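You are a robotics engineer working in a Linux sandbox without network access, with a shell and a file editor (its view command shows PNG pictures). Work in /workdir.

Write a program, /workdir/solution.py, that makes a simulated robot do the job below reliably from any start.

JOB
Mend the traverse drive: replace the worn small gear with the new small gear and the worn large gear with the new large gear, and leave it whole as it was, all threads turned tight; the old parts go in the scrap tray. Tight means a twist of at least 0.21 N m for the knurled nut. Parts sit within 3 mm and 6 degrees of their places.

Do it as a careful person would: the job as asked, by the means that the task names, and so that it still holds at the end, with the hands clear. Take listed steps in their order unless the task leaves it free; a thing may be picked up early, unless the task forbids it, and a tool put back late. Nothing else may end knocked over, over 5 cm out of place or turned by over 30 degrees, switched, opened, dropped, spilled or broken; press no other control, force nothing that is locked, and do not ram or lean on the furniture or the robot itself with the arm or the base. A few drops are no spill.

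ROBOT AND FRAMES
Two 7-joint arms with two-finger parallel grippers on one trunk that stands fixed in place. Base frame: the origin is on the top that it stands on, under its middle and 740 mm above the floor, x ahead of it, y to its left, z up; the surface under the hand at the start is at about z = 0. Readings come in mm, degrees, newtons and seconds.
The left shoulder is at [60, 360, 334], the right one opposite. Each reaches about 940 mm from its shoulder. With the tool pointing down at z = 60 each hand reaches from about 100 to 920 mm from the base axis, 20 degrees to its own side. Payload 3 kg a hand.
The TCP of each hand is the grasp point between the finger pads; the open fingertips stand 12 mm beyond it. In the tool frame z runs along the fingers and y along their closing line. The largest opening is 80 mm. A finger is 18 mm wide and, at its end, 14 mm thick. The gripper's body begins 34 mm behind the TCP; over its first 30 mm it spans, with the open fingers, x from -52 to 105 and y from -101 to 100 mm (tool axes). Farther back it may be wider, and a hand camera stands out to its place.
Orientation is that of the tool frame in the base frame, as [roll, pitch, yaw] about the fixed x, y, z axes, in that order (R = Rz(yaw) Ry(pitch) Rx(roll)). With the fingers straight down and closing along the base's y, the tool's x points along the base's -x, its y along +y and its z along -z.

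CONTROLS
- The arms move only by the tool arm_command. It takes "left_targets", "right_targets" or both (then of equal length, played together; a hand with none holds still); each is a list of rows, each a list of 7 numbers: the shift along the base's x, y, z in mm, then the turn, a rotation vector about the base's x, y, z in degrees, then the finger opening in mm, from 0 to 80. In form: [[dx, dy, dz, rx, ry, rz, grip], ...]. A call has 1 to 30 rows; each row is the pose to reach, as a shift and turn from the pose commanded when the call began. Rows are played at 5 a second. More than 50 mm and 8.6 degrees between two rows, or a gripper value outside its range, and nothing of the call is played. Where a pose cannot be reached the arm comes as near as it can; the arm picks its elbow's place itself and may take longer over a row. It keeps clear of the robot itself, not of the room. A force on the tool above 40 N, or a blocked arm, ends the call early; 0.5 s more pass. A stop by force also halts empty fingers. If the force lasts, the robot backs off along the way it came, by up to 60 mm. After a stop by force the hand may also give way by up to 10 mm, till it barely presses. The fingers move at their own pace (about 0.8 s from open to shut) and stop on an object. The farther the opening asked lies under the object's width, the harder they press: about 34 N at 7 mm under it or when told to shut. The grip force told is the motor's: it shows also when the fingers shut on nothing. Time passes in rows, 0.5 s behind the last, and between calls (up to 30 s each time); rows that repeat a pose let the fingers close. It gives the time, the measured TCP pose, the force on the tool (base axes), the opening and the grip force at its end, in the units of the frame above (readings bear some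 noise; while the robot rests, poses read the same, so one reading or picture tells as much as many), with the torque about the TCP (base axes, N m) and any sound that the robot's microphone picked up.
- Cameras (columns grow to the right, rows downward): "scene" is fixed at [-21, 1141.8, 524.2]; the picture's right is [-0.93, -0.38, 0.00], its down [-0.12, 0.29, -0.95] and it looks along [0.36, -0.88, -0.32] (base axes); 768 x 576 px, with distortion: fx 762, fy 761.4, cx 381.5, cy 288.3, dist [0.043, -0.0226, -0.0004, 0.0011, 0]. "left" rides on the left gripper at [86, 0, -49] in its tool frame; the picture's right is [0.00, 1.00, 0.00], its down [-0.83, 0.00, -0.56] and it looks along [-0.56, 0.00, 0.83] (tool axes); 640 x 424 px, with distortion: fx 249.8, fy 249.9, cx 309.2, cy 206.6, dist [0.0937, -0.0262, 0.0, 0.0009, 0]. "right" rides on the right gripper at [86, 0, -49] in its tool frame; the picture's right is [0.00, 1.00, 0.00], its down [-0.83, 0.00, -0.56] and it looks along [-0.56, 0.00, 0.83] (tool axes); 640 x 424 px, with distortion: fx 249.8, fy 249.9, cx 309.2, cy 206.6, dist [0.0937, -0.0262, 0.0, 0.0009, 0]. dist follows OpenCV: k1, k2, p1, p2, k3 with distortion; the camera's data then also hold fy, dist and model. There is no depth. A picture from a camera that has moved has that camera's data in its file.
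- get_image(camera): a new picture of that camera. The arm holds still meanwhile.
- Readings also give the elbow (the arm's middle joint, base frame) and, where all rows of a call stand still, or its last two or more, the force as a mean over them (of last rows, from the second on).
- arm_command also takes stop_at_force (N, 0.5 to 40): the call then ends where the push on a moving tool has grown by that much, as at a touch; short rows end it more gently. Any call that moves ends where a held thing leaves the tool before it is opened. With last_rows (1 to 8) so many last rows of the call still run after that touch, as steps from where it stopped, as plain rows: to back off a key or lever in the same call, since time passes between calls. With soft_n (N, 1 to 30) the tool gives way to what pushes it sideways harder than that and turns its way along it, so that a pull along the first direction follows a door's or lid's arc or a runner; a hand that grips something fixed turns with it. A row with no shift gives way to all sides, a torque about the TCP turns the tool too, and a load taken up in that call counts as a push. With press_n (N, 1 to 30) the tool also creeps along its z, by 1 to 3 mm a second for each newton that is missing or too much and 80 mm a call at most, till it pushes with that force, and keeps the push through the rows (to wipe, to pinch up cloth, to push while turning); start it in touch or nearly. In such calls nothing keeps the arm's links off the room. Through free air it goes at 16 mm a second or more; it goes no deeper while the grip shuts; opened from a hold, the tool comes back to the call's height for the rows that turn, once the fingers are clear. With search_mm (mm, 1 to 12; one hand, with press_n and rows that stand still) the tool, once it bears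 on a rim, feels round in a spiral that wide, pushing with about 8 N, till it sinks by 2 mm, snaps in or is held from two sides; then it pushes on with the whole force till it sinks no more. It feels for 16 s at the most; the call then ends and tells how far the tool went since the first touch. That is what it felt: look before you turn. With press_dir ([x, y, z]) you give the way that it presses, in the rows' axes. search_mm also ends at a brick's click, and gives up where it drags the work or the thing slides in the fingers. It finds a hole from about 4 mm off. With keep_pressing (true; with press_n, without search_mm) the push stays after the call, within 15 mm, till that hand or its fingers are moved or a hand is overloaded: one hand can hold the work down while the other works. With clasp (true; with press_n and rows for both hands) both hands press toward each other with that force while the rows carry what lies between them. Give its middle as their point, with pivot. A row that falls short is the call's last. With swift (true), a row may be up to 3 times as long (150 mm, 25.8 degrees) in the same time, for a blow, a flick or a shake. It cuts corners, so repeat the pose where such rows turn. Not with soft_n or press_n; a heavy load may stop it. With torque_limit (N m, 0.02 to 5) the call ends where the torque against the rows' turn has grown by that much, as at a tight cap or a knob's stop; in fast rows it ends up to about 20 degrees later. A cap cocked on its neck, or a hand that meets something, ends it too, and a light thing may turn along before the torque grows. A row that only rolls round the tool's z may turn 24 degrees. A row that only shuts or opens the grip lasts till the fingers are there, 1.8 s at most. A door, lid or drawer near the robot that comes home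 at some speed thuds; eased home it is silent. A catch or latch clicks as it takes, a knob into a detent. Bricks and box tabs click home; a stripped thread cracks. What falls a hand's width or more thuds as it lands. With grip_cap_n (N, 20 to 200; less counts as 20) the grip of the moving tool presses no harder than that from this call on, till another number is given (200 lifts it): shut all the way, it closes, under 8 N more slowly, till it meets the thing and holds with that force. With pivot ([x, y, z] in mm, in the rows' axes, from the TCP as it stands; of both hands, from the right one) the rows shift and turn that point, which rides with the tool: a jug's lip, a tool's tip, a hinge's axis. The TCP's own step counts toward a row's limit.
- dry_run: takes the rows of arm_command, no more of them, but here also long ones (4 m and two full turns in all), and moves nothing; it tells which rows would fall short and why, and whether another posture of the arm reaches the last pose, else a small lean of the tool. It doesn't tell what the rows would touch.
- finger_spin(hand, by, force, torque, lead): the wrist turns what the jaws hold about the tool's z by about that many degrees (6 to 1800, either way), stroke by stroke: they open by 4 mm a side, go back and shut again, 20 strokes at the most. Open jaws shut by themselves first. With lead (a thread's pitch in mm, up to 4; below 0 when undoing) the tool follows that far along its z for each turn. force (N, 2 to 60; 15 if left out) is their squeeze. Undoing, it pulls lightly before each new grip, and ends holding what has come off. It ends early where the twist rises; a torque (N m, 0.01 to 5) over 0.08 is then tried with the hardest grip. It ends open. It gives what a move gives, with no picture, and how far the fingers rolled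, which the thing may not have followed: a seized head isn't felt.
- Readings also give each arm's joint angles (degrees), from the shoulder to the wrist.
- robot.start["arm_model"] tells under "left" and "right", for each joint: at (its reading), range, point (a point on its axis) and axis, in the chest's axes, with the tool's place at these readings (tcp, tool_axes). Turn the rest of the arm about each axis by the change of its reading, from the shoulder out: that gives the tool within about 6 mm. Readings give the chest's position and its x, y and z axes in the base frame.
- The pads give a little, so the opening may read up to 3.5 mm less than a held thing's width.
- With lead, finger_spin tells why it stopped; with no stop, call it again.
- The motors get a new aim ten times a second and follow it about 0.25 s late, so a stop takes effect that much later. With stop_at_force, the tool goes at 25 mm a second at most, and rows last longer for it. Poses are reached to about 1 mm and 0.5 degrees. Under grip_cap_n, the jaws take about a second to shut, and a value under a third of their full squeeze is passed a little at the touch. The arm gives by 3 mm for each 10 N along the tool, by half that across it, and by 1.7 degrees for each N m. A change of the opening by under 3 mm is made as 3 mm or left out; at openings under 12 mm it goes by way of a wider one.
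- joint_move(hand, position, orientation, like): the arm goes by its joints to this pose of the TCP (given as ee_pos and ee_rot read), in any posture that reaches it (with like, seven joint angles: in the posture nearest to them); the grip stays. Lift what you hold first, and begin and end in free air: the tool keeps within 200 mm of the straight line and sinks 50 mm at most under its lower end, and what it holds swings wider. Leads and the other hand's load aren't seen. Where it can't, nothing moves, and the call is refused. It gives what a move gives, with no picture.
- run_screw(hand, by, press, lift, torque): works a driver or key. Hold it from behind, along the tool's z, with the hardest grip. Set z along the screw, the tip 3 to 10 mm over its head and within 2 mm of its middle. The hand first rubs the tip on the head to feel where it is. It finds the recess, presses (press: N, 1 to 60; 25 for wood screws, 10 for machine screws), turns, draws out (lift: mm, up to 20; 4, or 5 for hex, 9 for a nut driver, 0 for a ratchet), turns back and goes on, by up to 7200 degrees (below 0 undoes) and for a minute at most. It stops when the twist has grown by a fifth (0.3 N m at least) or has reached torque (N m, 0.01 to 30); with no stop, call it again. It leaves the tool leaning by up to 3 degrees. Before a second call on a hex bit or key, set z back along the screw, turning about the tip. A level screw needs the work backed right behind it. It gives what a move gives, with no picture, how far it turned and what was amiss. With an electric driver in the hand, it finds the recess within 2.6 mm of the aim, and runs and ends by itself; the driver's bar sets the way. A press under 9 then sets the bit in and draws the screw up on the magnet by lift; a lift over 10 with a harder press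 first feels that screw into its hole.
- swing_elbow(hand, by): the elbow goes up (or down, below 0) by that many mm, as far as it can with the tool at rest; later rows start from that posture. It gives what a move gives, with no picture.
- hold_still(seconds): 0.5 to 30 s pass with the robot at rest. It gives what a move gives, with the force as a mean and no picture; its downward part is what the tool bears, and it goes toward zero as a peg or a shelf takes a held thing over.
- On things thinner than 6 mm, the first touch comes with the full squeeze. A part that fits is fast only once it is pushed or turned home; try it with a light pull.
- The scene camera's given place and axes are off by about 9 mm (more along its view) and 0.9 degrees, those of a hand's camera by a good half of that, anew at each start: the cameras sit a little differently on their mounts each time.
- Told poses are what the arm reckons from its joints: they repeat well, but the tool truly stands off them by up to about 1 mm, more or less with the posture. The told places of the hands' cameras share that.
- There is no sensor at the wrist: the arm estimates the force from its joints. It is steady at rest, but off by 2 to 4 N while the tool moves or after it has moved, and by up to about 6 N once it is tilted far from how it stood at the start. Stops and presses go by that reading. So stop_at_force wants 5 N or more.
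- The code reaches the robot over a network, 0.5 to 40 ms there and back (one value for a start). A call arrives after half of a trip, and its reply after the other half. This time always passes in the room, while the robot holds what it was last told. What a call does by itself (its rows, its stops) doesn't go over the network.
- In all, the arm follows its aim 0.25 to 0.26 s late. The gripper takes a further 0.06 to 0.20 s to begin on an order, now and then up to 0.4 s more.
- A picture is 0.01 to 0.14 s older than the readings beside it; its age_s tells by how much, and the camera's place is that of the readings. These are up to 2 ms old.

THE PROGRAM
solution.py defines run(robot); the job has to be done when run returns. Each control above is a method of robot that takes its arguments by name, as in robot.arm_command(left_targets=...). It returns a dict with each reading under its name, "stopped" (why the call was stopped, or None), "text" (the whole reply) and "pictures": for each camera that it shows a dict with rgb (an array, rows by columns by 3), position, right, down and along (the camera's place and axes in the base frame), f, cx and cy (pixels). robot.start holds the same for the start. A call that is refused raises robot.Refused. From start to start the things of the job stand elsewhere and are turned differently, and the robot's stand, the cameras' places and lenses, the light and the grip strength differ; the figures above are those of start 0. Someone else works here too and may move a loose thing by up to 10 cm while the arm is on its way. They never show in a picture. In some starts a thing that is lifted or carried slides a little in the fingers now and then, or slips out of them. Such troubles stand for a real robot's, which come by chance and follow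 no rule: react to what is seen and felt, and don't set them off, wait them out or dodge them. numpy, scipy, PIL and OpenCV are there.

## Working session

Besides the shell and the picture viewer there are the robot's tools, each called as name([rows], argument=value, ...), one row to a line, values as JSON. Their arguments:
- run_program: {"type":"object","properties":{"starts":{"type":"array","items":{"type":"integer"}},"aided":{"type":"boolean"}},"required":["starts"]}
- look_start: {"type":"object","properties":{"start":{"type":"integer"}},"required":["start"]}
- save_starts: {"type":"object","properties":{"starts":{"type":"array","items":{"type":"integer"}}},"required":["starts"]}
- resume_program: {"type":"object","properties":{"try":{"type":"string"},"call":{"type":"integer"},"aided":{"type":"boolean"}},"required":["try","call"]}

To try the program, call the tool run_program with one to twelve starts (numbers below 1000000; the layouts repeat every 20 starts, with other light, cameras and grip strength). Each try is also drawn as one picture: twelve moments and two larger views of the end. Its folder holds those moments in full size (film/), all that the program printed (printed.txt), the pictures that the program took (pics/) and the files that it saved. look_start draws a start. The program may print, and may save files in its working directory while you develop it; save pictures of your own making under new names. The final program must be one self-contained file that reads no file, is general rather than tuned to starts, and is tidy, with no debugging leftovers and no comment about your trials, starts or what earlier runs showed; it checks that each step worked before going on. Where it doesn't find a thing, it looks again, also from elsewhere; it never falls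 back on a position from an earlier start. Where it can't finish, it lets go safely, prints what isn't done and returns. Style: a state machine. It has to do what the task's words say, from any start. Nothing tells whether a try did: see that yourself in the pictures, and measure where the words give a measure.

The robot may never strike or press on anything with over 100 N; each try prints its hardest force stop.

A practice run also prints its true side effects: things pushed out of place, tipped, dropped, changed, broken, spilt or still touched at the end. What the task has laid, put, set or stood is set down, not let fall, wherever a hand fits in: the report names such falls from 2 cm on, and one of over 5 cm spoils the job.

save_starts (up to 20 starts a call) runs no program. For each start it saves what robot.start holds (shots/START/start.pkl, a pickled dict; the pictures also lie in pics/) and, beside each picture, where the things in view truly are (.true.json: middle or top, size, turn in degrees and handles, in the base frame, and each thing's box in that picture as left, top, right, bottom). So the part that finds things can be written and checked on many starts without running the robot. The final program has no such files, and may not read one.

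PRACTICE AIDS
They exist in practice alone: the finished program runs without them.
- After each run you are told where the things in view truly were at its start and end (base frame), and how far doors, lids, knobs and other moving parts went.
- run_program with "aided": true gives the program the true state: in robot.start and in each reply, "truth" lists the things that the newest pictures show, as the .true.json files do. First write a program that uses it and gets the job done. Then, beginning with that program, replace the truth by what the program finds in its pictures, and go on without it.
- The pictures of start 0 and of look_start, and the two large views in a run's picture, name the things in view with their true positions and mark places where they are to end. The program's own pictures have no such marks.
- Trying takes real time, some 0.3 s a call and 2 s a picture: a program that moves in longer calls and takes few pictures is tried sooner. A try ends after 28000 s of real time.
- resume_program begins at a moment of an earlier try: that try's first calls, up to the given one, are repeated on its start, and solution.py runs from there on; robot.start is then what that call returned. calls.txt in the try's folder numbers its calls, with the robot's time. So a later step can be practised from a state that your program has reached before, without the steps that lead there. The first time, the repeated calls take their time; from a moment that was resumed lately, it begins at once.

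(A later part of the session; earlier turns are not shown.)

run_program(starts=[85,83,88,89,90,91,87,98,99,100,101,102], aided=true)

```text
start 85: the program ran to its end; ended at 1365 s after 601 calls; force stops 0; side effects: none; picture: runs/024_start85/film.png
truly, at the start (base frame, mm): brass pinion middle [220.0, 66.0, 30.0], turned -90.0 degrees; small gear middle [261.0, 174.0, 12.0], turned -137.0 degrees; large gear middle [272.0, 287.0, 24.0], turned 81.0 degrees; shaft bridge middle [220.0, 20.0, 57.0], turned -90.0 degrees; knurled nut middle [220.0, 114.0, 59.0], turned -90.0 degrees; knurled nut middle [220.0, -74.0, 59.0], turned -90.0 degrees; worn small gear middle [220.0, 32.0, 30.0], turned -90.0 degrees; worn large gear middle [220.0, -15.0, 30.0], turned -90.0 degrees; scrap tray top [270.0, -320.0, 4.0], turned -90.0 degrees; leaflet middle [504.0, 36.0, 133.0], turned -82.0 degrees; spares board middle [252.0, 334.0, 12.0], turned -102.0 degrees
truly, at the end (base frame, mm): brass pinion middle [220.0, 66.0, 30.0], turned -90.0 degrees; small gear middle [261.0, 174.0, 12.0], turned -137.0 degrees; large gear middle [272.0, 287.0, 24.0], turned 81.0 degrees; shaft bridge middle [245.0, 16.0, 49.0], turned -164.0 degrees; knurled nut middle [320.0, 80.0, 8.0], turned 42.0 degrees; knurled nut middle [320.0, -40.0, 8.0], turned 80.0 degrees; worn small gear middle [220.0, 32.0, 30.0], turned -90.0 degrees; worn large gear middle [220.0, -15.0, 30.0], turned -90.0 degrees; scrap tray top [270.0, -320.0, 4.0], turned -90.0 degrees
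Held up: the nut at the pinion's end slipped out of the fingers.
Held up: the bridge slipped out of the fingers.
Held up: the bridge is not in sight.
Held up: the bridge is not in sight.
Held up: the bridge is not in sight.
Held up: the bridge is not in sight.
Held up: the bridge is not in sight.
Held up: the bridge is not in sight.
Held up: the bridge is not in sight.
Held up: the bridge is not in sight.
Held up: the bridge is not in sight.
Held up: the bridge is not in sight.
Not done: the bridge is not taken off.
Not done: the worn small gear is not in the scrap tray.
Not done: the worn large gear is not in the scrap tray.
Not done: the new small gear is not fitted.
Not done: the new large gear is not fitted.
Not done: the bridge is not fitted.
Not done: the nut at the pinion's end is not fitted.
Not done: the nut at the far end is not fitted.

start 83: the program crashed; ended at 698 s after 225 calls; force stops 0; side effects: none; picture: runs/024_start83/film.png
truly, at the start (base frame, mm): small gear middle [125.0, 217.0, 12.0], turned -50.0 degrees; large gear middle [256.0, 260.0, 12.0], turned 73.0 degrees; shaft bridge middle [220.0, 20.0, 57.0], turned -90.0 degrees; knurled nut middle [220.0, 114.0, 59.0], turned -90.0 degrees; knurled nut middle [220.0, -74.0, 59.0], turned -90.0 degrees; worn small gear middle [220.0, 32.0, 30.0], turned -90.0 degrees; worn large gear middle [220.0, -15.0, 30.0], turned -90.0 degrees; scrap tray top [270.0, -320.0, 4.0], turned -90.0 degrees; spares board middle [384.0, 283.0, 12.0], turned -53.0 degrees; leaflet middle [489.0, -79.0, 133.0], turned -87.0 degrees
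truly, at the end (base frame, mm): brass pinion middle [220.0, 66.0, 30.0], turned -90.0 degrees; small gear middle [125.0, 217.0, 12.0], turned -50.0 degrees; large gear middle [256.0, 260.0, 12.0], turned 73.0 degrees; shaft bridge middle [106.0, 22.0, 13.0], turned -95.0 degrees; knurled nut middle [321.0, 140.0, 8.0], turned -20.0 degrees; knurled nut middle [300.0, -140.0, 8.0], turned -106.0 degrees; worn small gear middle [220.0, 32.0, 30.0], turned -90.0 degrees; worn large gear middle [220.0, -15.0, 30.0], turned -90.0 degrees; scrap tray top [270.0, -320.0, 4.0], turned -90.0 degrees
Held up: the nut at the far end slipped out of the fingers.
Held up: the bridge slipped out of the fingers.
Traceback (most recent call last):
  File "solution.py", line 1789, in run
    Mender(robot).run()
    ~~~~~~~~~~~~~~~~~^^
  File "solution.py", line 1268, in run
    state = self.enter(state if self.setbacks <= MOST_SETBACKS else State.GIVE_UP)
  File "solution.py", line 1864, in _e2
    return _enter2(self,state)
  File "solution.py", line 1826, in _e
    try: n=_enter(self,state)
           ~~~~~~^^^^^^^^^^^^
  File "solution.py", line 1275, in enter
    return getattr(self, state.name.lower())()
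           ~~~~~~~~~~~~~~~~~~~~~~~~~~~~~~~~~^^
  File "solution.py", line 1713, in check_seat
    part, view = self.part, self.hand.look()
                            ^^^^^^^^^^^^^^
AttributeError: 'NoneType' object has no attribute 'look'

start 88: the program ran to its end; ended at 2027 s after 1123 calls; force stops 2, the hardest at 60 N; side effects: none; picture: runs/024_start88/film.png
truly, at the start (base frame, mm): brass pinion middle [220.0, -34.0, 30.0], turned -90.0 degrees; small gear middle [141.0, 177.0, 12.0], turned -33.0 degrees; large gear middle [266.0, 225.0, 24.0], turned 100.0 degrees; shaft bridge middle [220.0, -80.0, 57.0], turned -90.0 degrees; knurled nut middle [220.0, 14.0, 59.0], turned -90.0 degrees; knurled nut middle [220.0, -174.0, 59.0], turned -90.0 degrees; worn small gear middle [220.0, -68.0, 30.0], turned -90.0 degrees; worn large gear middle [220.0, -115.0, 30.0], turned -90.0 degrees; scrap tray top [270.0, -420.0, 4.0], turned -90.0 degrees; leaflet middle [515.0, -67.0, 133.0], turned -89.0 degrees; scrap tray middle [270.0, -420.0, 18.0], turned -90.0 degrees
truly, at the end (base frame, mm): brass pinion middle [220.0, -34.0, 30.0], turned -75.0 degrees; small gear middle [220.0, -68.0, 30.0], turned -103.0 degrees; large gear middle [220.0, -115.0, 30.0], turned -147.0 degrees; shaft bridge middle [220.0, -80.0, 57.0], turned -90.0 degrees; knurled nut middle [220.0, 14.0, 60.0], turned 31.0 degrees; knurled nut middle [220.0, -174.0, 59.0], turned 21.0 degrees; worn small gear middle [323.0, -389.0, 16.0], turned -38.0 degrees; worn large gear middle [274.0, -388.0, 16.0], turned 30.0 degrees; scrap tray top [270.0, -420.0, 4.0], turned -90.0 degrees; scrap tray middle [270.0, -420.0, 18.0], turned -90.0 degrees
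Held up: the bridge slipped out of the fingers.
Held up: the worn small gear slipped out of the fingers.
Held up: no hand reaches a place for the worn large gear.
Held up: the worn large gear slipped out of the fingers.
Held up: the new large gear slipped out of the fingers.
Held up: the new large gear has tipped over.
Held up: the new large gear has tipped over.
Held up: the right arm fell short.
Held up: the new large gear has tipped over.
Held up: the new large gear is held aslant and has to be taken anew.
Held up: no hand reaches the seat of the bridge.
Held up: the bridge slipped out of the fingers.
The drive is mended.

start 89: the program ran to its end; ended at 1392 s after 527 calls; force stops 0; side effects: none; picture: runs/024_start89/film.png
truly, at the start (base frame, mm): brass pinion middle [320.0, 116.0, 30.0], turned -90.0 degrees; small gear middle [190.0, 388.0, 12.0], turned -120.0 degrees; large gear middle [405.0, 191.0, 12.0], turned 147.0 degrees; shaft bridge middle [320.0, 70.0, 57.0], turned -90.0 degrees; knurled nut middle [320.0, 164.0, 59.0], turned -90.0 degrees; knurled nut middle [320.0, -24.0, 59.0], turned -90.0 degrees; worn small gear middle [320.0, 82.0, 30.0], turned -90.0 degrees; worn large gear middle [320.0, 35.0, 30.0], turned -90.0 degrees; scrap tray top [370.0, -270.0, 4.0], turned -90.0 degrees; leaflet middle [615.0, 83.0, 133.0], turned -78.0 degrees; spares board middle [261.0, 322.0, 12.0], turned -84.0 degrees; scrap tray middle [370.0, -270.0, 18.0], turned -90.0 degrees
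truly, at the end (base frame, mm): large gear middle [320.0, 36.0, 30.0], turned 117.0 degrees; shaft bridge middle [320.0, 70.0, 57.0], turned -90.0 degrees; worn small gear middle [410.0, -238.0, 16.0], turned -71.0 degrees; worn large gear middle [409.0, -303.0, 16.0], turned -97.0 degrees; scrap tray top [370.0, -270.0, 4.0], turned -90.0 degrees
Held up: the bridge slipped out of the fingers.
Held up: the new small gear is held aslant and has to be taken anew.
Held up: the new small gear slipped out of the fingers.
Held up: the bridge slipped out of the fingers.
Held up: the nut at the pinion's end slipped out of the fingers.
Held up: the nut at the far end slipped out of the fingers.
Held up: the nut at the far end is not on the drive.
The drive is mended.

start 90: the program ran to its end; ended at 1229 s after 505 calls; force stops 1, the hardest at 42 N; side effects: none; picture: runs/024_start90/film.png
truly, at the start (base frame, mm): brass pinion middle [220.0, 66.0, 30.0], turned -90.0 degrees; small gear middle [350.0, 158.0, 12.0], turned -54.0 degrees; large gear middle [123.0, 46.0, 12.0], turned 45.0 degrees; shaft bridge middle [220.0, 20.0, 57.0], turned -90.0 degrees; knurled nut middle [220.0, 114.0, 59.0], turned -90.0 degrees; knurled nut middle [220.0, -74.0, 59.0], turned -90.0 degrees; worn small gear middle [220.0, 32.0, 30.0], turned -90.0 degrees; worn large gear middle [220.0, -15.0, 30.0], turned -90.0 degrees; leaflet middle [584.0, -24.0, 133.0], turned -86.0 degrees; scrap tray middle [270.0, -320.0, 18.0], turned -90.0 degrees
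truly, at the end (base frame, mm): brass pinion middle [220.0, 66.0, 30.0], turned -90.0 degrees; small gear middle [350.0, 158.0, 12.0], turned -54.0 degrees; large gear middle [123.0, 46.0, 12.0], turned 45.0 degrees; shaft bridge middle [379.0, -40.0, 13.0], turned -90.0 degrees; knurled nut middle [320.0, 60.0, 8.0], turned 89.0 degrees; knurled nut middle [321.0, -41.0, 8.0], turned 78.0 degrees; worn small gear middle [220.0, 32.0, 30.0], turned -92.0 degrees; worn large gear middle [220.0, -15.0, 30.0], turned -87.0 degrees; scrap tray top [270.0, -320.0, 4.0], turned -90.0 degrees
Held up: the nut at the pinion's end slipped out of the fingers.
Held up: the bridge slipped out of the fingers.
Held up: the worn small gear slipped out of the fingers.
Held up: the worn small gear is not where it seemed to be.
Held up: the worn small gear is not in sight.
Held up: the worn small gear is not where it seemed to be.
Held up: the worn small gear is not in sight.
Held up: the worn small gear is not where it seemed to be.
Held up: the worn small gear is not in sight.
Held up: the worn small gear is not where it seemed to be.
Held up: the worn small gear is not in sight.
Held up: the worn small gear is not where it seemed to be.
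Held up: no hand reaches the worn small gear.
Not done: the worn small gear is not in the scrap tray.
Not done: the worn large gear is not in the scrap tray.
Not done: the new small gear is not fitted.
Not done: the new large gear is not fitted.
Not done: the bridge is not fitted.
Not done: the nut at the pinion's end is not fitted.
Not done: the nut at the far end is not fitted.

start 91: the program ran to its end; ended at 1271 s after 569 calls; force stops 0; side effects: none; picture: runs/024_start91/film.png
truly, at the start (base frame, mm): brass pinion middle [270.0, 66.0, 30.0], turned -90.0 degrees; small gear middle [220.0, 345.0, 24.0], turned -114.0 degrees; large gear middle [421.0, 210.0, 12.0], turned 81.0 degrees; shaft bridge middle [270.0, 20.0, 57.0], turned -90.0 degrees; knurled nut middle [270.0, 114.0, 59.0], turned -90.0 degrees; knurled nut middle [270.0, -74.0, 59.0], turned -90.0 degrees; worn small gear middle [270.0, 32.0, 30.0], turned -90.0 degrees; worn large gear middle [270.0, -14.0, 30.0], turned -90.0 degrees; scrap tray top [320.0, -320.0, 4.0], turned -90.0 degrees; leaflet middle [597.0, -126.0, 133.0], turned -73.0 degrees; scrap tray middle [320.0, -320.0, 18.0], turned -90.0 degrees
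truly, at the end (base frame, mm): brass pinion middle [270.0, 66.0, 30.0], turned -90.0 degrees; small gear middle [220.0, 345.0, 24.0], turned -114.0 degrees; large gear middle [421.0, 210.0, 12.0], turned 81.0 degrees; shaft bridge middle [270.0, 20.0, 57.0], turned -90.0 degrees; knurled nut middle [381.0, 120.0, 8.0], turned 10.0 degrees; knurled nut middle [400.0, -20.0, 8.0], turned -72.0 degrees; worn small gear middle [270.0, 32.0, 30.0], turned -90.0 degrees; worn large gear middle [270.0, -14.0, 30.0], turned -90.0 degrees; scrap tray top [320.0, -320.0, 4.0], turned -90.0 degrees
Held up: the nut at the pinion's end slipped out of the fingers.
Held up: the bridge slipped out of the fingers.
Held up: the bridge is not in sight.
Held up: the bridge is not in sight.
Held up: the bridge is not in sight.
Held up: the bridge is not in sight.
Held up: the bridge is not in sight.
Held up: the bridge is not in sight.
Held up: the bridge is not in sight.
Held up: the bridge is not in sight.
Held up: the bridge is not in sight.
Held up: the bridge is not in sight.
Not done: the bridge is not taken off.
Not done: the worn small gear is not in the scrap tray.
Not done: the worn large gear is not in the scrap tray.
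Not done: the new small gear is not fitted.
Not done: the new large gear is not fitted.
Not done: the bridge is not fitted.
Not done: the nut at the pinion's end is not fitted.
Not done: the nut at the far end is not fitted.

start 87: the program ran to its end; ended at 1101 s after 457 calls; force stops 0; side effects: none; picture: runs/024_start87/film.png
truly, at the start (base frame, mm): brass pinion middle [320.0, 116.0, 30.0], turned -90.0 degrees; small gear middle [238.0, 268.0, 21.0], turned 166.0 degrees; large gear middle [369.0, 294.0, 23.0], turned 1.0 degrees; shaft bridge middle [320.0, 70.0, 57.0], turned -90.0 degrees; knurled nut middle [320.0, 164.0, 59.0], turned -90.0 degrees; knurled nut middle [320.0, -24.0, 59.0], turned -90.0 degrees; worn small gear middle [320.0, 82.0, 30.0], turned -90.0 degrees; worn large gear middle [320.0, 36.0, 30.0], turned -90.0 degrees; scrap tray top [370.0, -270.0, 4.0], turned -90.0 degrees; leaflet middle [603.0, 4.0, 133.0], turned -83.0 degrees; spares board middle [274.0, 315.0, 12.0], turned -124.0 degrees; scrap tray middle [370.0, -270.0, 18.0], turned -90.0 degrees
truly, at the end (base frame, mm): brass pinion middle [320.0, 116.0, 30.0], turned -90.0 degrees; small gear middle [238.0, 268.0, 21.0], turned 166.0 degrees; large gear middle [369.0, 294.0, 23.0], turned 1.0 degrees; shaft bridge middle [320.0, 70.0, 57.0], turned -90.0 degrees; knurled nut middle [420.0, 200.0, 8.0], turned -6.0 degrees; knurled nut middle [361.0, -100.0, 8.0], turned 105.0 degrees; worn small gear middle [320.0, 82.0, 30.0], turned -90.0 degrees; worn large gear middle [320.0, 36.0, 30.0], turned -90.0 degrees; scrap tray top [370.0, -270.0, 4.0], turned -90.0 degrees
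Held up: the bridge slipped out of the fingers.
Held up: the bridge is not in sight.
Held up: the bridge is not in sight.
Held up: the bridge is not in sight.
Held up: the bridge is not in sight.
Held up: the bridge is not in sight.
Held up: the bridge is not in sight.
Held up: the bridge is not in sight.
Held up: the bridge is not in sight.
Held up: the bridge is not in sight.
Held up: the bridge is not in sight.
Not done: the bridge is not taken off.
Not done: the worn small gear is not in the scrap tray.
Not done: the worn large gear is not in the scrap tray.
Not done: the new small gear is not fitted.
Not done: the new large gear is not fitted.
Not done: the bridge is not fitted.
Not done: the nut at the pinion's end is not fitted.
Not done: the nut at the far end is not fitted.

start 98: the program crashed; ended at 1551 s after 654 calls; force stops 0; side effects: none; picture: runs/024_start98/film.png
truly, at the start (base frame, mm): small gear middle [420.0, 388.0, 24.0], turned -157.0 degrees; large gear middle [229.0, 299.0, 12.0], turned 72.0 degrees; shaft bridge middle [320.0, 70.0, 57.0], turned -90.0 degrees; knurled nut middle [320.0, 164.0, 59.0], turned -90.0 degrees; knurled nut middle [320.0, -24.0, 59.0], turned -90.0 degrees; worn small gear middle [320.0, 82.0, 30.0], turned -90.0 degrees; worn large gear middle [320.0, 36.0, 30.0], turned -90.0 degrees; scrap tray top [370.0, -270.0, 4.0], turned -90.0 degrees; spares board middle [396.0, 366.0, 12.0], turned -110.0 degrees; leaflet middle [661.0, 40.0, 133.0], turned -69.0 degrees; scrap tray middle [370.0, -270.0, 18.0], turned -90.0 degrees
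truly, at the end (base frame, mm): brass pinion middle [320.0, 116.0, 30.0], turned -117.0 degrees; small gear middle [320.0, 82.0, 30.0], turned -122.0 degrees; large gear middle [320.0, 35.0, 30.0], turned 5.0 degrees; shaft bridge middle [320.0, 70.0, 57.0], turned -90.0 degrees; knurled nut middle [320.0, 164.0, 60.0], turned -53.0 degrees; knurled nut middle [320.0, -24.0, 67.0], turned 7.0 degrees; worn small gear middle [410.0, -239.0, 16.0], turned -73.0 degrees; worn large gear middle [409.0, -302.0, 16.0], turned -90.0 degrees; scrap tray top [370.0, -270.0, 4.0], turned -90.0 degrees
Held up: the nut at the pinion's end slipped out of the fingers.
Held up: the nut at the pinion's end has tipped over.
Held up: the bridge slipped out of the fingers.
Held up: the new large gear is held aslant and has to be taken anew.
Held up: the bridge slipped out of the fingers.
Held up: the bridge is not on the drive.
Held up: the nut at the pinion's end slipped out of the fingers.
Held up: the nut at the pinion's end is not on the drive.
Held up: the nut at the pinion's end has tipped over.
Held up: the nut at the far end slipped out of the fingers.
Traceback (most recent call last):
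  File "solution.py", line 1789, in run
    Mender(robot).run()
    ~~~~~~~~~~~~~~~~~^^
  File "solution.py", line 1268, in run
    state = self.enter(state if self.setbacks <= MOST_SETBACKS else State.GIVE_UP)
  File "solution.py", line 1864, in _e2
    return _enter2(self,state)
  File "solution.py", line 1826, in _e
    try: n=_enter(self,state)
           ~~~~~~^^^^^^^^^^^^
  File "solution.py", line 1275, in enter
    return getattr(self, state.name.lower())()
           ~~~~~~~~~~~~~~~~~~~~~~~~~~~~~~~~~^^
  File "solution.py", line 1713, in check_seat
    part, view = self.part, self.hand.look()
                            ^^^^^^^^^^^^^^
AttributeError: 'NoneType' object has no attribute 'look'

start 99: the program ran to its end; ended at 1642 s after 751 calls; force stops 0; side effects: none; picture: runs/024_start99/film.png
truly, at the start (base frame, mm): brass pinion middle [320.0, 16.0, 30.0], turned -90.0 degrees; small gear middle [248.0, 86.0, 12.0], turned -125.0 degrees; large gear middle [347.0, 333.0, 24.0], turned -71.0 degrees; shaft bridge middle [320.0, -30.0, 57.0], turned -90.0 degrees; knurled nut middle [320.0, 64.0, 59.0], turned -90.0 degrees; knurled nut middle [320.0, -124.0, 59.0], turned -90.0 degrees; worn small gear middle [320.0, -18.0, 30.0], turned -90.0 degrees; worn large gear middle [320.0, -65.0, 30.0], turned -90.0 degrees; scrap tray top [370.0, -370.0, 4.0], turned -90.0 degrees; leaflet middle [694.0, -101.0, 133.0], turned -89.0 degrees; spares board middle [331.0, 298.0, 12.0], turned -89.0 degrees; scrap tray middle [370.0, -370.0, 18.0], turned -90.0 degrees
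truly, at the end (base frame, mm): brass pinion middle [320.0, 16.0, 30.0], turned -108.0 degrees; small gear middle [320.0, -18.0, 30.0], turned -44.0 degrees; large gear middle [320.0, -64.0, 30.0], turned -95.0 degrees; shaft bridge middle [320.0, -30.0, 57.0], turned -90.0 degrees; knurled nut middle [320.0, 64.0, 60.0], turned 10.0 degrees; knurled nut middle [350.0, -110.0, 22.0], turned -128.0 degrees; worn small gear middle [421.0, -354.0, 16.0], turned -134.0 degrees; worn large gear middle [342.0, -338.0, 16.0], turned -46.0 degrees; scrap tray top [370.0, -370.0, 4.0], turned -90.0 degrees
Held up: the nut at the pinion's end slipped out of the fingers.
Held up: the nut at the pinion's end is held aslant and has to be taken anew.
Held up: the bridge slipped out of the fingers.
Held up: the worn large gear slipped out of the fingers.
Held up: the right arm fell short.
Held up: the bridge slipped out of the fingers.
Held up: the nut at the pinion's end is no longer where it was.
Held up: the nut at the far end slipped out of the fingers.
Held up: no hand reaches the nut at the far end.
Held up: no hand reaches the nut at the far end.
Held up: no hand reaches the nut at the far end.
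Held up: no hand reaches the nut at the far end.
Held up: no hand reaches the nut at the far end.
Held up: no hand reaches the nut at the far end.
Held up: no hand reaches the nut at the far end.
Held up: no hand reaches the nut at the far end.
Held up: no hand reaches the nut at the far end.
Held up: no hand reaches the nut at the far end.
Not done: the nut at the far end is not fitted.

start 100: the program crashed; ended at 1029 s after 437 calls; force stops 0; side effects: none; picture: runs/024_start100/film.png
truly, at the start (base frame, mm): brass pinion middle [270.0, 116.0, 30.0], turned -90.0 degrees; small gear middle [376.0, 230.0, 12.0], turned 133.0 degrees; large gear middle [364.0, 324.0, 24.0], turned 175.0 degrees; shaft bridge middle [270.0, 70.0, 57.0], turned -90.0 degrees; knurled nut middle [270.0, 164.0, 59.0], turned -90.0 degrees; knurled nut middle [270.0, -24.0, 59.0], turned -90.0 degrees; worn small gear middle [270.0, 82.0, 30.0], turned -90.0 degrees; worn large gear middle [270.0, 36.0, 30.0], turned -90.0 degrees; leaflet middle [619.0, -70.0, 133.0], turned -105.0 degrees; scrap tray middle [320.0, -270.0, 18.0], turned -90.0 degrees; spares board middle [280.0, 330.0, 12.0], turned -103.0 degrees
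truly, at the end (base frame, mm): brass pinion middle [270.0, 116.0, 30.0], turned -94.0 degrees; small gear middle [428.0, 160.0, 12.0], turned -146.0 degrees; large gear middle [364.0, 324.0, 24.0], turned 175.0 degrees; shaft bridge middle [379.0, -41.0, 13.0], turned -90.0 degrees; knurled nut middle [470.0, 140.0, 8.0], turned 0.0 degrees; knurled nut middle [440.0, 100.0, 8.0], turned -54.0 degrees; worn small gear middle [373.0, -254.0, 16.0], turned -10.0 degrees; worn large gear middle [292.0, -237.0, 16.0], turned -89.0 degrees; dished disc middle [320.0, -997.0, 25.0], turned -90.0 degrees
Held up: the nut at the far end slipped out of the fingers.
Held up: the nut at the far end has tipped over.
Held up: the nut at the far end has tipped over.
Held up: the nut at the far end is no longer where it was.
Held up: the bridge slipped out of the fingers.
Held up: the new small gear slipped out of the fingers.
Traceback (most recent call last):
  File "solution.py", line 1789, in run
    Mender(robot).run()
    ~~~~~~~~~~~~~~~~~^^
  File "solution.py", line 1268, in run
    state = self.enter(state if self.setbacks <= MOST_SETBACKS else State.GIVE_UP)
  File "solution.py", line 1864, in _e2
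    return _enter2(self,state)
  File "solution.py", line 1826, in _e
    try: n=_enter(self,state)
           ~~~~~~^^^^^^^^^^^^
  File "solution.py", line 1275, in enter
    return getattr(self, state.name.lower())()
           ~~~~~~~~~~~~~~~~~~~~~~~~~~~~~~~~~^^
  File "solution.py", line 1713, in check_seat
    part, view = self.part, self.hand.look()
                            ^^^^^^^^^^^^^^
AttributeError: 'NoneType' object has no attribute 'look'

start 101: the program ran to its end; ended at 1349 s after 722 calls; force stops 0; side effects: none; picture: runs/024_start101/film.png
truly, at the start (base frame, mm): brass pinion middle [220.0, 116.0, 30.0], turned -90.0 degrees; small gear middle [342.0, 283.0, 12.0], turned -32.0 degrees; large gear middle [126.0, 193.0, 12.0], turned 8.0 degrees; shaft bridge middle [220.0, 70.0, 57.0], turned -90.0 degrees; knurled nut middle [220.0, 164.0, 59.0], turned -90.0 degrees; knurled nut middle [220.0, -24.0, 59.0], turned -90.0 degrees; worn small gear middle [220.0, 82.0, 30.0], turned -90.0 degrees; worn large gear middle [220.0, 35.0, 30.0], turned -90.0 degrees; leaflet middle [547.0, 34.0, 133.0], turned -99.0 degrees; spares board middle [349.0, 370.0, 12.0], turned -68.0 degrees; scrap tray middle [270.0, -270.0, 18.0], turned -90.0 degrees
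truly, at the end (base frame, mm): brass pinion middle [220.0, 116.0, 30.0], turned -92.0 degrees; small gear middle [220.0, 82.0, 30.0], turned 56.0 degrees; large gear middle [220.0, 35.0, 30.0], turned 116.0 degrees; shaft bridge middle [346.0, 32.0, 15.0], turned -63.0 degrees; knurled nut middle [364.0, 77.0, 8.0], turned -40.0 degrees; knurled nut middle [390.0, -18.0, 9.0], turned 114.0 degrees; worn small gear middle [297.0, -237.0, 16.0], turned -69.0 degrees; worn large gear middle [324.0, -287.0, 16.0], turned 148.0 degrees; dished disc middle [270.0, -997.0, 25.0], turned -90.0 degrees
Held up: the nut at the pinion's end slipped out of the fingers.
Held up: the nut at the pinion's end is held aslant and has to be taken anew.
Held up: the bridge slipped out of the fingers.
Held up: the bridge met something on the way down.
Held up: the worn large gear slipped out of the fingers.
Held up: the new small gear is no longer where it was.
Held up: no hand reaches the seat of the new large gear.
Held up: the bridge slipped out of the fingers.
Held up: the bridge is not on the drive.
Held up: the bridge is not in sight.
Held up: the bridge is not in sight.
Held up: the bridge is not in sight.
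Held up: the bridge is not in sight.
Held up: the bridge is not in sight.
Held up: the bridge is not in sight.
Held up: the bridge is not in sight.
Held up: the bridge is not in sight.
Held up: the bridge is not in sight.
Not done: the bridge is not fitted.
Not done: the nut at the pinion's end is not fitted.
Not done: the nut at the far end is not fitted.

start 102: the program ran to its end; ended at 1483 s after 733 calls; force stops 0; side effects: none; picture: runs/024_start102/film.png
truly, at the start (base frame, mm): small gear middle [357.0, -59.0, 12.0], turned -141.0 degrees; large gear middle [284.0, 199.0, 18.0], turned -172.0 degrees; shaft bridge middle [270.0, -30.0, 57.0], turned -90.0 degrees; knurled nut middle [270.0, 64.0, 59.0], turned -90.0 degrees; knurled nut middle [270.0, -124.0, 59.0], turned -90.0 degrees; worn small gear middle [270.0, -18.0, 30.0], turned -90.0 degrees; worn large gear middle [270.0, -65.0, 30.0], turned -90.0 degrees; scrap tray top [320.0, -370.0, 4.0], turned -90.0 degrees; leaflet middle [552.0, -92.0, 133.0], turned -93.0 degrees; scrap tray middle [320.0, -370.0, 18.0], turned -90.0 degrees; spares board middle [274.0, 285.0, 12.0], turned -115.0 degrees
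truly, at the end (base frame, mm): brass pinion middle [270.0, 16.0, 30.0], turned -86.0 degrees; small gear middle [270.0, -18.0, 30.0], turned 174.0 degrees; large gear middle [376.0, 97.0, 15.0], turned -25.0 degrees; shaft bridge middle [160.0, -40.0, 13.0], turned -90.0 degrees; knurled nut middle [392.0, 59.0, 8.0], turned 3.0 degrees; knurled nut middle [400.0, -1.0, 8.0], turned 25.0 degrees; worn small gear middle [346.0, -339.0, 16.0], turned -70.0 degrees; worn large gear middle [349.0, -408.0, 16.0], turned 162.0 degrees; scrap tray top [320.0, -370.0, 4.0], turned -90.0 degrees
Held up: the bridge slipped out of the fingers.
Held up: the worn small gear slipped out of the fingers.
Held up: no hand reaches the worn small gear.
Held up: the worn large gear slipped out of the fingers.
Held up: the worn large gear has tipped over.
Held up: the new large gear slipped out of the fingers.
Held up: the fingers met something on the way down to the new large gear.
Held up: the fingers met something on the way down to the new large gear.
Held up: the fingers met something on the way down to the new large gear.
Held up: the fingers met something on the way down to the new large gear.
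Held up: the fingers met something on the way down to the new large gear.
Held up: the fingers met something on the way down to the new large gear.
Held up: the fingers met something on the way down to the new large gear.
Held up: the fingers met something on the way down to the new large gear.
Held up: the fingers met something on the way down to the new large gear.
Held up: the fingers met something on the way down to the new large gear.
Not done: the new large gear is not fitted.
Not done: the bridge is not fitted.
Not done: the nut at the pinion's end is not fitted.
Not done: the nut at the far end is not fitted.
```

```bash
cd /workdir && for s in 88 90; do echo == $s; grep -v "dry short" runs/024_start$s/log.txt | grep -B5 -A3 -i "above 40\|was stopped\|over the limit\|force on the tool \(was\|went\|rose\|pass\)\|blocked\|overload" | cut -c1-420; done; grep -ho "stopped[^;]*;" runs/024_start{88,90}/log.txt | sed 's/row [0-9]*//' | sort | uniq -c
```

```text
== 88
[1545 c999]   best v107 (-0.1,11.5,21.8 h179.8 t0.1) d [-0.16, 0.15, -1.97] r [-0.0, -0.0, -0.0] s 0.90
[1545 c999]   fit v107 12 (219.4,-80.0,0.0 h0.1 t0.0) -> (219.1,-79.4,0.0 h0.1 t0.0) d [-0.28, 0.68, 0.0] r [0.0, 0.0, 0.0] s 0.74
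[1546 c1000]    arm_co r 2  (218.4,-91.1,95.4 h179.9 t0.1) F [-0.4, -0.5, -0.6] w 19.7 q [-9, -18, 84, 167, 53, 22, 23]
[1547 c1001]    arm_co r 2  (219.3,-91.3,95.6 h179.8 t0.4) F [-0.5, -0.9, -0.9] w 19.7 q [-10, -18, 84, 167, 52, 23, 23]
[1548 c1002]    arm_co r 2  (218.2,-91.3,96.3 h179.9 t0.1) F [0.3, -0.9, -1.3] w 19.7 q [-9, -18, 83, 167, 53, 23, 23]
[1552 c1003]    arm_co r 14 {'stop_at_force': 8} (218.7,-90.8,64.6 h179.9 t0.1) F [1.5, -1.2, 0.2] w 19.7 q [-41, -14, 116, 165, 58, 14, 18] stops so far: 1, the hardest at 60 N stopped in row 14 (right hand): the force on the tool passed its limit at 60 N (the readings are from after the stop); the commanded pose is now the measured one
[1552 c1004]    arm_co r 2 {'stop_at_force': 8} (218.7,-91.0,64.7 h179.9 t0.1) F [0.3, -0.4, 0.0] w 19.7 q [-41, -14, 116, 165, 58, 14, 18] stops so far: 2, the hardest at 60 N stopped in row 1 (right hand): the force on the tool passed its limit at 40 N (the readings are from after the stop); the commanded pose is now the measured one
[1553 c1005]    arm_co r 1  (218.8,-91.0,64.6 h179.8 t0.0) F [0.2, -1.3, 0.6] w 35.6 q [-41, -14, 116, 165, 58, 14, 18] stops so far: 2, the hardest at 60 N
[1554 c1006]    arm_co r 1  (218.7,-91.0,64.6 h179.8 t0.0) F [0.2, -1.3, 0.6] w 35.6 q [-41, -14, 116, 165, 58, 15, 18] stops so far: 2, the hardest at 60 N
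[1557 c1007]    arm_co r 11  (218.4,-90.9,119.8 h179.8 t0.1) F [-0.7, 1.1, -1.9] w 35.6 q [1, -25, 72, 168, 52, 30, 24] stops so far: 2, the hardest at 60 N
== 90
[553 c125]    arm_co r 2  (219.8,114.3,78.7 h67.0 t0.8) F [-1.1, 0.4, 0.5] w 28.1 q [-80, -22, 154, 135, 20, 26, -189]
[555 c126]    arm_co r 6  (219.8,114.2,103.8 h67.0 t0.8) F [-0.6, -0.4, -0.2] w 28.1 q [-77, -18, 151, 136, 16, 28, -187]
[555 c126] STATE PUT_ASIDE nut at the pinion's end
[555 c127]   view 23
[555 c127]   best v23 (-0.0,-0.2,15.0 h67.0 t0.8) d [0.32, 0.11, 0.14] r [0.0, -0.2, -0.0] s 0.66
[560 c129]    arm_co r 2  (254.9,102.2,88.2 h53.7 t0.8) F [-0.4, -0.5, 1.4] w 44.1 q [-79, -21, 149, 135, 22, 28, -182] stops so far: 1, the hardest at 42 N stopped in row 2 (right hand): the force on the tool passed its limit at 42 N (the readings are from after the stop); the commanded pose is now the measured one
[561 c130]    hold_s r 0 {'seconds': 1.0} (254.4,102.5,88.1 h53.7 t0.8) F [-0.4, -0.4, 1.7] w 44.1 q [-79, -21, 149, 135, 22, 28, -182] stops so far: 1, the hardest at 42 N
[563 c131]    arm_co r 3  (254.4,102.5,88.1 h53.7 t0.8) F [-0.5, -0.4, 1.7] w 22.0 q [-79, -21, 149, 135, 22, 28, -182] stops so far: 1, the hardest at 42 N
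[563 c131] FORCED SLIP nut at the pinion's end (254.4,102.5,88.1 h53.7 t0.8)
     19 stopped in  (left hand): the force on the tool changed by as much as was asked;
     13 stopped in  (right hand): the force on the tool changed by as much as was asked;
      1 stopped in  (right hand): the force on the tool passed its limit at 40 N (the readings are from after the stop);
      1 stopped in  (right hand): the force on the tool passed its limit at 42 N (the readings are from after the stop);
      1 stopped in  (right hand): the force on the tool passed its limit at 60 N (the readings are from after the stop);
```

```bash
cd /workdir && echo == 102; grep -v "dry short" runs/024_start102/log.txt | grep -A42 "FORCED SLIP new large" | cut -c1-230; echo == 99;  grep -v "dry short" runs/024_start99/log.txt | grep -A26 "FORCED SLIP nut at the far" | cut -c1-200
```

```text
== 102
[916 c406] FORCED SLIP new large gear (271.8,-33.6,100.1 h-60.4 t1.4)
[916 c406] PRINT Held up: the new large gear slipped out of the fingers.
[916 c406] STATE RECOVER new large gear
[917 c407]    hold_s r 0 {'seconds': 1.0} (271.8,-33.5,100.1 h-60.4 t1.4) F [0.5, 0.3, -1.2] w 11.8 q [-27, 21, 74, 155, -46, 26, -30] head pan, tilt: [-2.6, 65.8]
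[918 c408]    arm_co r 1  (271.8,-33.5,100.1 h-60.4 t1.4) F [0.4, 0.2, -1.2] w 34.9 q [-27, 21, 74, 155, -46, 26, -30] head pan, tilt: [-2.6, 65.8]
[919 c409]    arm_co r 1  (271.8,-33.6,100.1 h-60.4 t1.4) F [0.5, 0.2, -1.2] w 34.9 q [-27, 21, 74, 155, -46, 26, -30] head pan, tilt: [-2.6, 65.8]
[923 c412]    arm_co r 17  (410.1,-400.5,335.6 h179.9 t0.4) F [-0.8, -0.5, -0.8] w 34.9 q [-132, 52, 133, 149, -36, 75, 25] head pan, tilt: [-2.6, 65.8]
[926 c413]    arm_co r 11  (229.7,-699.7,334.2 h160.4 t0.4) F [0.2, -0.3, -0.7] w 34.9 q [-161, 78, 121, 141, -57, 98, 6] head pan, tilt: [-2.6, 65.8]
[927 c414]    swing_ r 0 {'by': 200} (229.9,-699.4,335.0 h160.5 t0.4) F [0.6, -0.8, 0.0] w 34.9 q [-162, 75, 121, 142, -56, 96, 4] right hand out of reach, approached as far as the arm can: row 1 head pan, tilt: [-2.6, 65.8]
[932 c415]    joint_ r 0 {'position': [230.0, -700.0, 335.0], 'orientation': [180.0, 0.0, 160.00000000000003], 'like': [-63.43494882292201, -30, 0, 147, 0, 62, -36]} (230.1,-699.8,335.1 h159.9 t0.1) F [0.4, 0.3, 0.0] w 34.9 q [-59
[932 c415] STATE FIND new large gear
[935 c416]    arm_co l 12  (409.6,398.7,335.3 h180.1 t0.1) F [-0.5, 1.3, 0.4] w 59.8 q [-20, -36, 12, 151, 8, 64, -13] head pan, tilt: [-2.6, 65.8]
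[939 c418]    arm_co l 16  (273.6,-32.2,115.4 h179.9 t9.7) F [0.6, -0.1, 1.1] w 59.8 q [2, 15, 54, 144, -8, 32, 64] head pan, tilt: [-2.6, 65.8]
[939 c419]   view 67
[939 c419]   outline [67] (382.5,102.9,23.7 h262.5 t35.3) tilt 145 dir -136 s 0.93
[939 c419]   part (382.5,102.9,23.7 h262.5 t35.3)
[939 c419] STATE SIZE_UP new large gear
[942 c421]    arm_co l 7  (391.4,101.8,102.4 h179.8 t10.3) F [0.9, 0.1, 1.6] w 59.8 q [-14, 13, 48, 146, -7, 33, 40] head pan, tilt: [-2.6, 65.8]
[942 c422]   view 68
[942 c422]   outline [68] (379.7,101.8,24.7 h260.5 t37.6) tilt 142 dir -136 s 0.98
[946 c424]    arm_co l 17  (372.5,89.8,103.8 h60.0 t9.7) F [1.0, 0.5, 1.7] w 59.8 q [-21, 13, 60, 149, -43, 32, -43] head pan, tilt: [-2.6, 65.8]
[946 c425]   view 69
[946 c425]   outline [68, 69] (379.9,101.7,24.3 h258.1 t37.1) tilt 143 dir -138 s 0.98
[951 c427]    arm_co l 18  (410.3,400.1,335.4 h180.3 t0.1) F [-0.4, 1.2, 1.2] w 59.8 q [-43, -42, 33, 150, 23, 68, -26] head pan, tilt: [-2.6, 65.8]
[954 c428]    arm_co l 11  (229.4,700.1,334.8 h200.1 t0.1) F [0.1, -1.3, 0.1] w 59.8 q [-71, -30, 7, 147, 3, 62, -46] head pan, tilt: [-2.6, 65.8]
[955 c429]    swing_ l 0 {'by': 200} (229.5,700.0,334.8 h200.1 t0.1) F [0.4, -1.3, 0.2] w 59.8 q [-71, -30, 7, 147, 4, 62, -46] left hand out of reach, approached as far as the arm can: row 1 head pan, tilt: [-2.6, 65.8]
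[957 c430]    arm_co r 11  (410.2,-400.1,335.2 h180.1 t0.3) F [-0.5, 0.5, 0.6] w 34.9 q [-32, -38, 24, 151, 15, 65, -20] head pan, tilt: [-2.6, 65.8]
[958 c431]    arm_co r 1  (410.2,-400.1,335.2 h180.1 t0.1) F [-0.5, 0.2, 1.2] w 59.8 q [-32, -38, 23, 151, 16, 65, -20] head pan, tilt: [-2.6, 65.8]
[963 c433]    arm_co r 18  (371.2,109.0,102.8 h-60.0 t10.0) F [1.1, 0.0, 0.4] w 59.8 q [13, 35, 46, 117, -46, 51, -30] head pan, tilt: [-2.6, 65.8]
[963 c434]   view 70
[963 c434]   outline [68, 69, 70] (380.2,101.6,23.6 h261.6 t37.8) tilt 142 dir -136 s 0.98
[963 c434]   part (380.2,101.6,23.6 h261.6 t37.8)
[963 c434] STATE TURN_UP new large gear
[972 c436]    arm_co r 18  (410.5,-400.2,335.5 h179.9 t0.2) F [-0.4, 0.3, 0.1] w 59.8 q [-35, -39, 26, 151, 18, 66, -22] head pan, tilt: [-2.6, 65.8]
[975 c437]    arm_co r 11  (229.6,-699.6,334.5 h160.3 t0.1) F [0.8, 0.4, -0.3] w 59.8 q [-61, -30, -2, 148, -1, 61, -42] head pan, tilt: [-2.6, 65.8]
[976 c438]    swing_ r 0 {'by': 200} (229.9,-699.4,334.5 h160.4 t0.1) F [0.9, 0.4, -0.3] w 59.8 q [-61, -30, -1, 148, -1, 61, -42] right hand out of reach, approached as far as the arm can: row 1 head pan, tilt: [-2.6, 65.8]
[979 c439]    arm_co l 12  (409.8,399.6,335.0 h179.7 t0.3) F [-0.1, 0.2, 1.1] w 59.8 q [-44, -43, 33, 150, 23, 68, -27] head pan, tilt: [-2.6, 65.8]
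[980 c440]    arm_co l 1  (409.7,399.8,335.0 h179.7 t0.3) F [-0.1, 0.1, 1.1] w 68.8 q [-44, -43, 33, 150, 23, 68, -27] head pan, tilt: [-2.6, 65.8]
[983 c442]    arm_co l 15  (378.0,99.6,64.6 h224.2 t14.8) F [2.0, 1.6, 0.9] w 68.8 q [-53, -50, 113, 147, 68, 33, 46] head pan, tilt: [-2.6, 65.8]
[983 c443]   view 71
[984 c444]    arm_co l 2  (378.1,99.7,64.6 h224.2 t15.2) F [1.5, 1.0, 0.3] w 68.8 q [-53, -50, 113, 147, 67, 34, 47] head pan, tilt: [-2.6, 65.8]
[988 c445]    arm_co l 18 {'stop_at_force': 8} (378.5,98.6,30.1 h224.2 t15.2) F [3.0, 0.3, 3.0] w 68.8 q [-60, -50, 121, 145, 71, 29, 45] head pan, tilt: [-2.6, 65.8] stopped in row 16 (left hand): the force on the tool changed by
[989 c446]    arm_co l 5 {'stop_at_force': 8} (378.6,99.1,30.1 h224.1 t15.2) F [3.4, 0.7, 2.1] w 68.8 q [-60, -50, 122, 145, 71, 28, 44] head pan, tilt: [-2.6, 65.8] stopped in row 2 (left hand): the force on the tool changed by a
== 99
[1343 c550] FORCED SLIP nut at the far end (344.9,-113.4,100.6 h118.7 t0.3)
[1343 c550] PRINT Held up: the nut at the far end slipped out of the fingers.
[1343 c550] STATE RECOVER nut at the far end
[1345 c551]    hold_s l 0 {'seconds': 1.0} (345.0,-113.4,100.6 h118.7 t0.3) F [2.4, -1.9, -2.1] w 22.2 q [41, 23, 16, 126, -12, 32, 6]
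[1346 c552]    arm_co l 1  (344.9,-113.4,100.6 h118.7 t0.3) F [2.4, -1.7, -1.9] w 45.0 q [41, 23, 16, 126, -12, 32, 6]
[1346 c553]    arm_co l 1  (344.9,-113.4,100.6 h118.7 t0.3) F [2.4, -1.6, -2.3] w 45.0 q [41, 23, 16, 126, -12, 32, 6]
[1346 c554] STATE FIND nut at the far end
[1348 c555]    arm_co l 1  (344.9,-113.4,100.5 h118.7 t0.3) F [2.3, -1.8, -2.3] w 60.0 q [41, 23, 16, 126, -12, 32, 6]
[1349 c557]    arm_co l 6  (345.6,-116.0,106.0 h89.9 t10.2) F [1.9, -1.9, -3.1] w 60.0 q [40, 26, 19, 118, -19, 46, -16]
[1349 c558]   view 87
[1349 c558]   outline [87] (350.5,-113.0,8.5 h-0.0 t3.3) tilt 3 dir 63 s 1.03
[1349 c558]   part (350.5,-113.0,8.5 h-0.0 t3.3)
[1349 c558] STATE SIZE_UP nut at the far end
[1351 c560]    arm_co l 2  (350.4,-123.8,102.7 h90.0 t10.2) F [1.4, -0.4, -3.4] w 60.0 q [41, 28, 19, 116, -19, 47, -16]
[1351 c561]   view 88
[1351 c561]   outline [88] (351.8,-113.0,11.5 h0.4 t10.8) tilt 11 dir 120 s 1.04
[1355 c563]    arm_co l 17  (341.3,-104.8,105.8 h-29.9 t9.8) F [1.6, -1.2, -1.8] w 60.0 q [20, 24, 35, 131, -44, 25, -117]
[1355 c564]   view 89
[1355 c564]   outline [88, 89] (349.4,-109.1,14.7 h0.3 t8.0) tilt 8 dir -32 s 1.01
[1358 c566]    arm_co l 10  (366.3,-101.4,107.2 h29.9 t10.1) F [0.9, -0.8, -1.3] w 60.0 q [16, 27, 37, 125, -11, 33, -89]
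[1358 c567]   view 90
[1358 c567]   outline [88, 89, 90] (349.7,-108.9,14.5 h0.2 t6.4) tilt 6 dir -43 s 1.00
[1358 c567]   best v88 (349.7,-108.9,14.5 h0.0 t0.0) d [0.99, -0.71, -0.29] r [0.9, 0.5, 0.0] s 0.90
[1358 c567]   part (350.7,-109.6,14.2 h0.0 t1.0)
[1358 c567] STATE PICK_UP nut at the far end
[1358 c567] PRINT Held up: no hand reaches the nut at the far end.
[1358 c567] STATE RECOVER nut at the far end
```

```bash
cd /workdir && for s in 99 100 101; do echo == $s; grep -v "dry short" runs/024_start$s/log.txt | grep -B6 -A12 "no longer where" | grep -v "arm_co\|hold_s" | cut -c1-200; done; grep -v "dry short" runs/024_start101/log.txt | grep -B9 "bridge met something" | cut -c1-250
```

```text
== 99
[1044 c451]   part (499.8,-20.4,-0.9 h-0.0 t0.8)
[1044 c451] STATE PICK_UP nut at the pinion's end
[1053 c455]   view 72
[1053 c455]   fit v72 4 (499.8,-20.4,-0.9 h-0.0 t0.0) -> (499.8,-20.4,-0.9 h-0.0 t0.0) d [-0.01, 0.0, -0.0] r [0.0, 0.0, 0.0] s 0.00
[1053 c455] PRINT Held up: the nut at the pinion's end is no longer where it was.
[1053 c455] STATE RECOVER nut at the pinion's end
[1057 c458] STATE FIND nut at the pinion's end
[1060 c462]   view 73
[1060 c462]   sight v73 [('(418.5,-81.0,-0.7 h-0.0 t0.7)', 0.84), ('(508.9,75.6,1.9 h-0.3 t3.8)', 0.97)]
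[1064 c465]   view 74
[1064 c465]   sight v74 [('(415.6,-80.6,-3.7 h-0.0 t0.6)', 1.0), ('(509.0,79.6,-3.8 h0.0 t0.6)', 0.96)]
== 100
[467 c192]   part (437.0,59.7,-0.0 h0.0 t0.7)
[467 c192] STATE PICK_UP nut at the far end
[474 c196]   view 37
[474 c196]   fit v37 4 (437.0,59.7,-0.0 h0.0 t0.0) -> (437.0,59.7,-0.0 h0.0 t0.0) d [0.0, 0.0, 0.0] r [0.0, 0.0, 0.0] s 0.00
[474 c196] PRINT Held up: the nut at the far end is no longer where it was.
[474 c196] STATE RECOVER nut at the far end
[478 c199] STATE FIND nut at the far end
[480 c203]   view 38
[480 c203]   outline [38] (448.2,112.9,0.7 h-0.1 t8.5) tilt 9 dir -173 s 1.02
[480 c203]   part (448.2,112.9,0.7 h-0.1 t8.5)
[480 c203] STATE SIZE_UP nut at the far end
[482 c206]   view 39
== 101
[937 c367]    swing_ l 0 {'by': 200} (230.1,700.2,334.7 h199.9 t0.2) F [1.4, 0.3, -2.6] w 60.1 q [-54, -30, -8, 147, -4, 62, -39] left hand out of reach, approached as far as the arm can: row 1
[946 c372]   view 61
[946 c372]   fit v61 3 (341.4,282.9,-1.0 h-0.0 t0.0) -> (343.6,285.8,-0.3 h-0.0 t0.0) d [2.24, 2.9, 0.69] r [0.0, 0.0, 0.0] s 0.11
[946 c372] PRINT Held up: the new small gear is no longer where it was.
[946 c372] STATE RECOVER new small gear
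[950 c375] STATE FIND new small gear
[953 c377]    swing_ r 0 {'by': 200} (341.9,281.7,100.2 h-75.2 t0.7) F [-0.3, -0.3, 0.8] w 59.8 q [49, 44, 19, 90, -18, 47, -28] right hand out of reach, approached as far as the arm can: row 1
[956 c380]   view 62
[956 c380]   sight v62 [('(122.6,363.4,8.6 h0.5 t28.7)', 0.07), ('(360.2,187.5,1.0 h0.0 t0.5)', 1.0), ('(202.0,227.3,44.2 h-0.0 t0.3)', 0.84)]
[956 c380]   sight v62 [('(127.8,363.9,7.6 h0.6 t11.9)', 0.08), ('(356.9,183.0,-4.7 h0.1 t3.9)', 0.66), ('(132.8,195.9,3.7 h-0.0 t0.1)', 0.94)]
[961 c383]   view 63
[723 c233]    arm_co r 30  (380.4,47.6,55.9 h180.4 t0.1) F [-0.4, -0.2, 1.3] w 19.8 q [-63, -51, 118, 127, 68, 47, 7]
[724 c234]    arm_co r 1  (379.6,48.3,56.5 h179.9 t0.1) F [0.1, -1.1, 1.5] w 19.8 q [-63, -51, 118, 127, 68, 47, 8]
[724 c235]   view 41
[724 c235]   best v41 (0.2,11.5,21.3 h179.9 t0.3) d [-0.28, -0.05, -0.5] r [-0.0, 0.1, 0.0] s 0.84
[724 c236]    arm_co r 2  (380.4,48.9,56.6 h179.4 t0.5) F [-0.4, -0.5, -1.6] w 19.8 q [-63, -51, 118, 126, 68, 47, 8]
[725 c237]    arm_co r 2  (379.8,48.0,56.0 h179.9 t0.6) F [-0.8, -0.8, -0.8] w 19.8 q [-63, -51, 118, 126, 68, 48, 8]
[726 c238]    arm_co r 2  (379.0,48.7,56.7 h179.9 t0.1) F [-0.7, -0.4, -0.4] w 19.8 q [-63, -51, 118, 127, 68, 47, 8]
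[729 c239]    arm_co r 16 {'stop_at_force': 6} (381.1,48.8,37.4 h179.9 t0.1) F [-2.2, -0.2, 1.9] w 19.8 q [-65, -53, 121, 125, 70, 46, 7] stopped in row 10 (right hand): the force on the tool changed by as much as was asked; the commanded pose now li
[730 c240]    arm_co r 9 {'stop_at_force': 6} (379.9,49.1,37.3 h179.9 t0.0) F [-0.9, -1.8, 2.5] w 19.8 q [-65, -53, 121, 125, 70, 46, 7] stopped in row 2 (right hand): the force on the tool changed by as much as was asked; the commanded pose now lies
[730 c240] PRINT Held up: the bridge met something on the way down.
```

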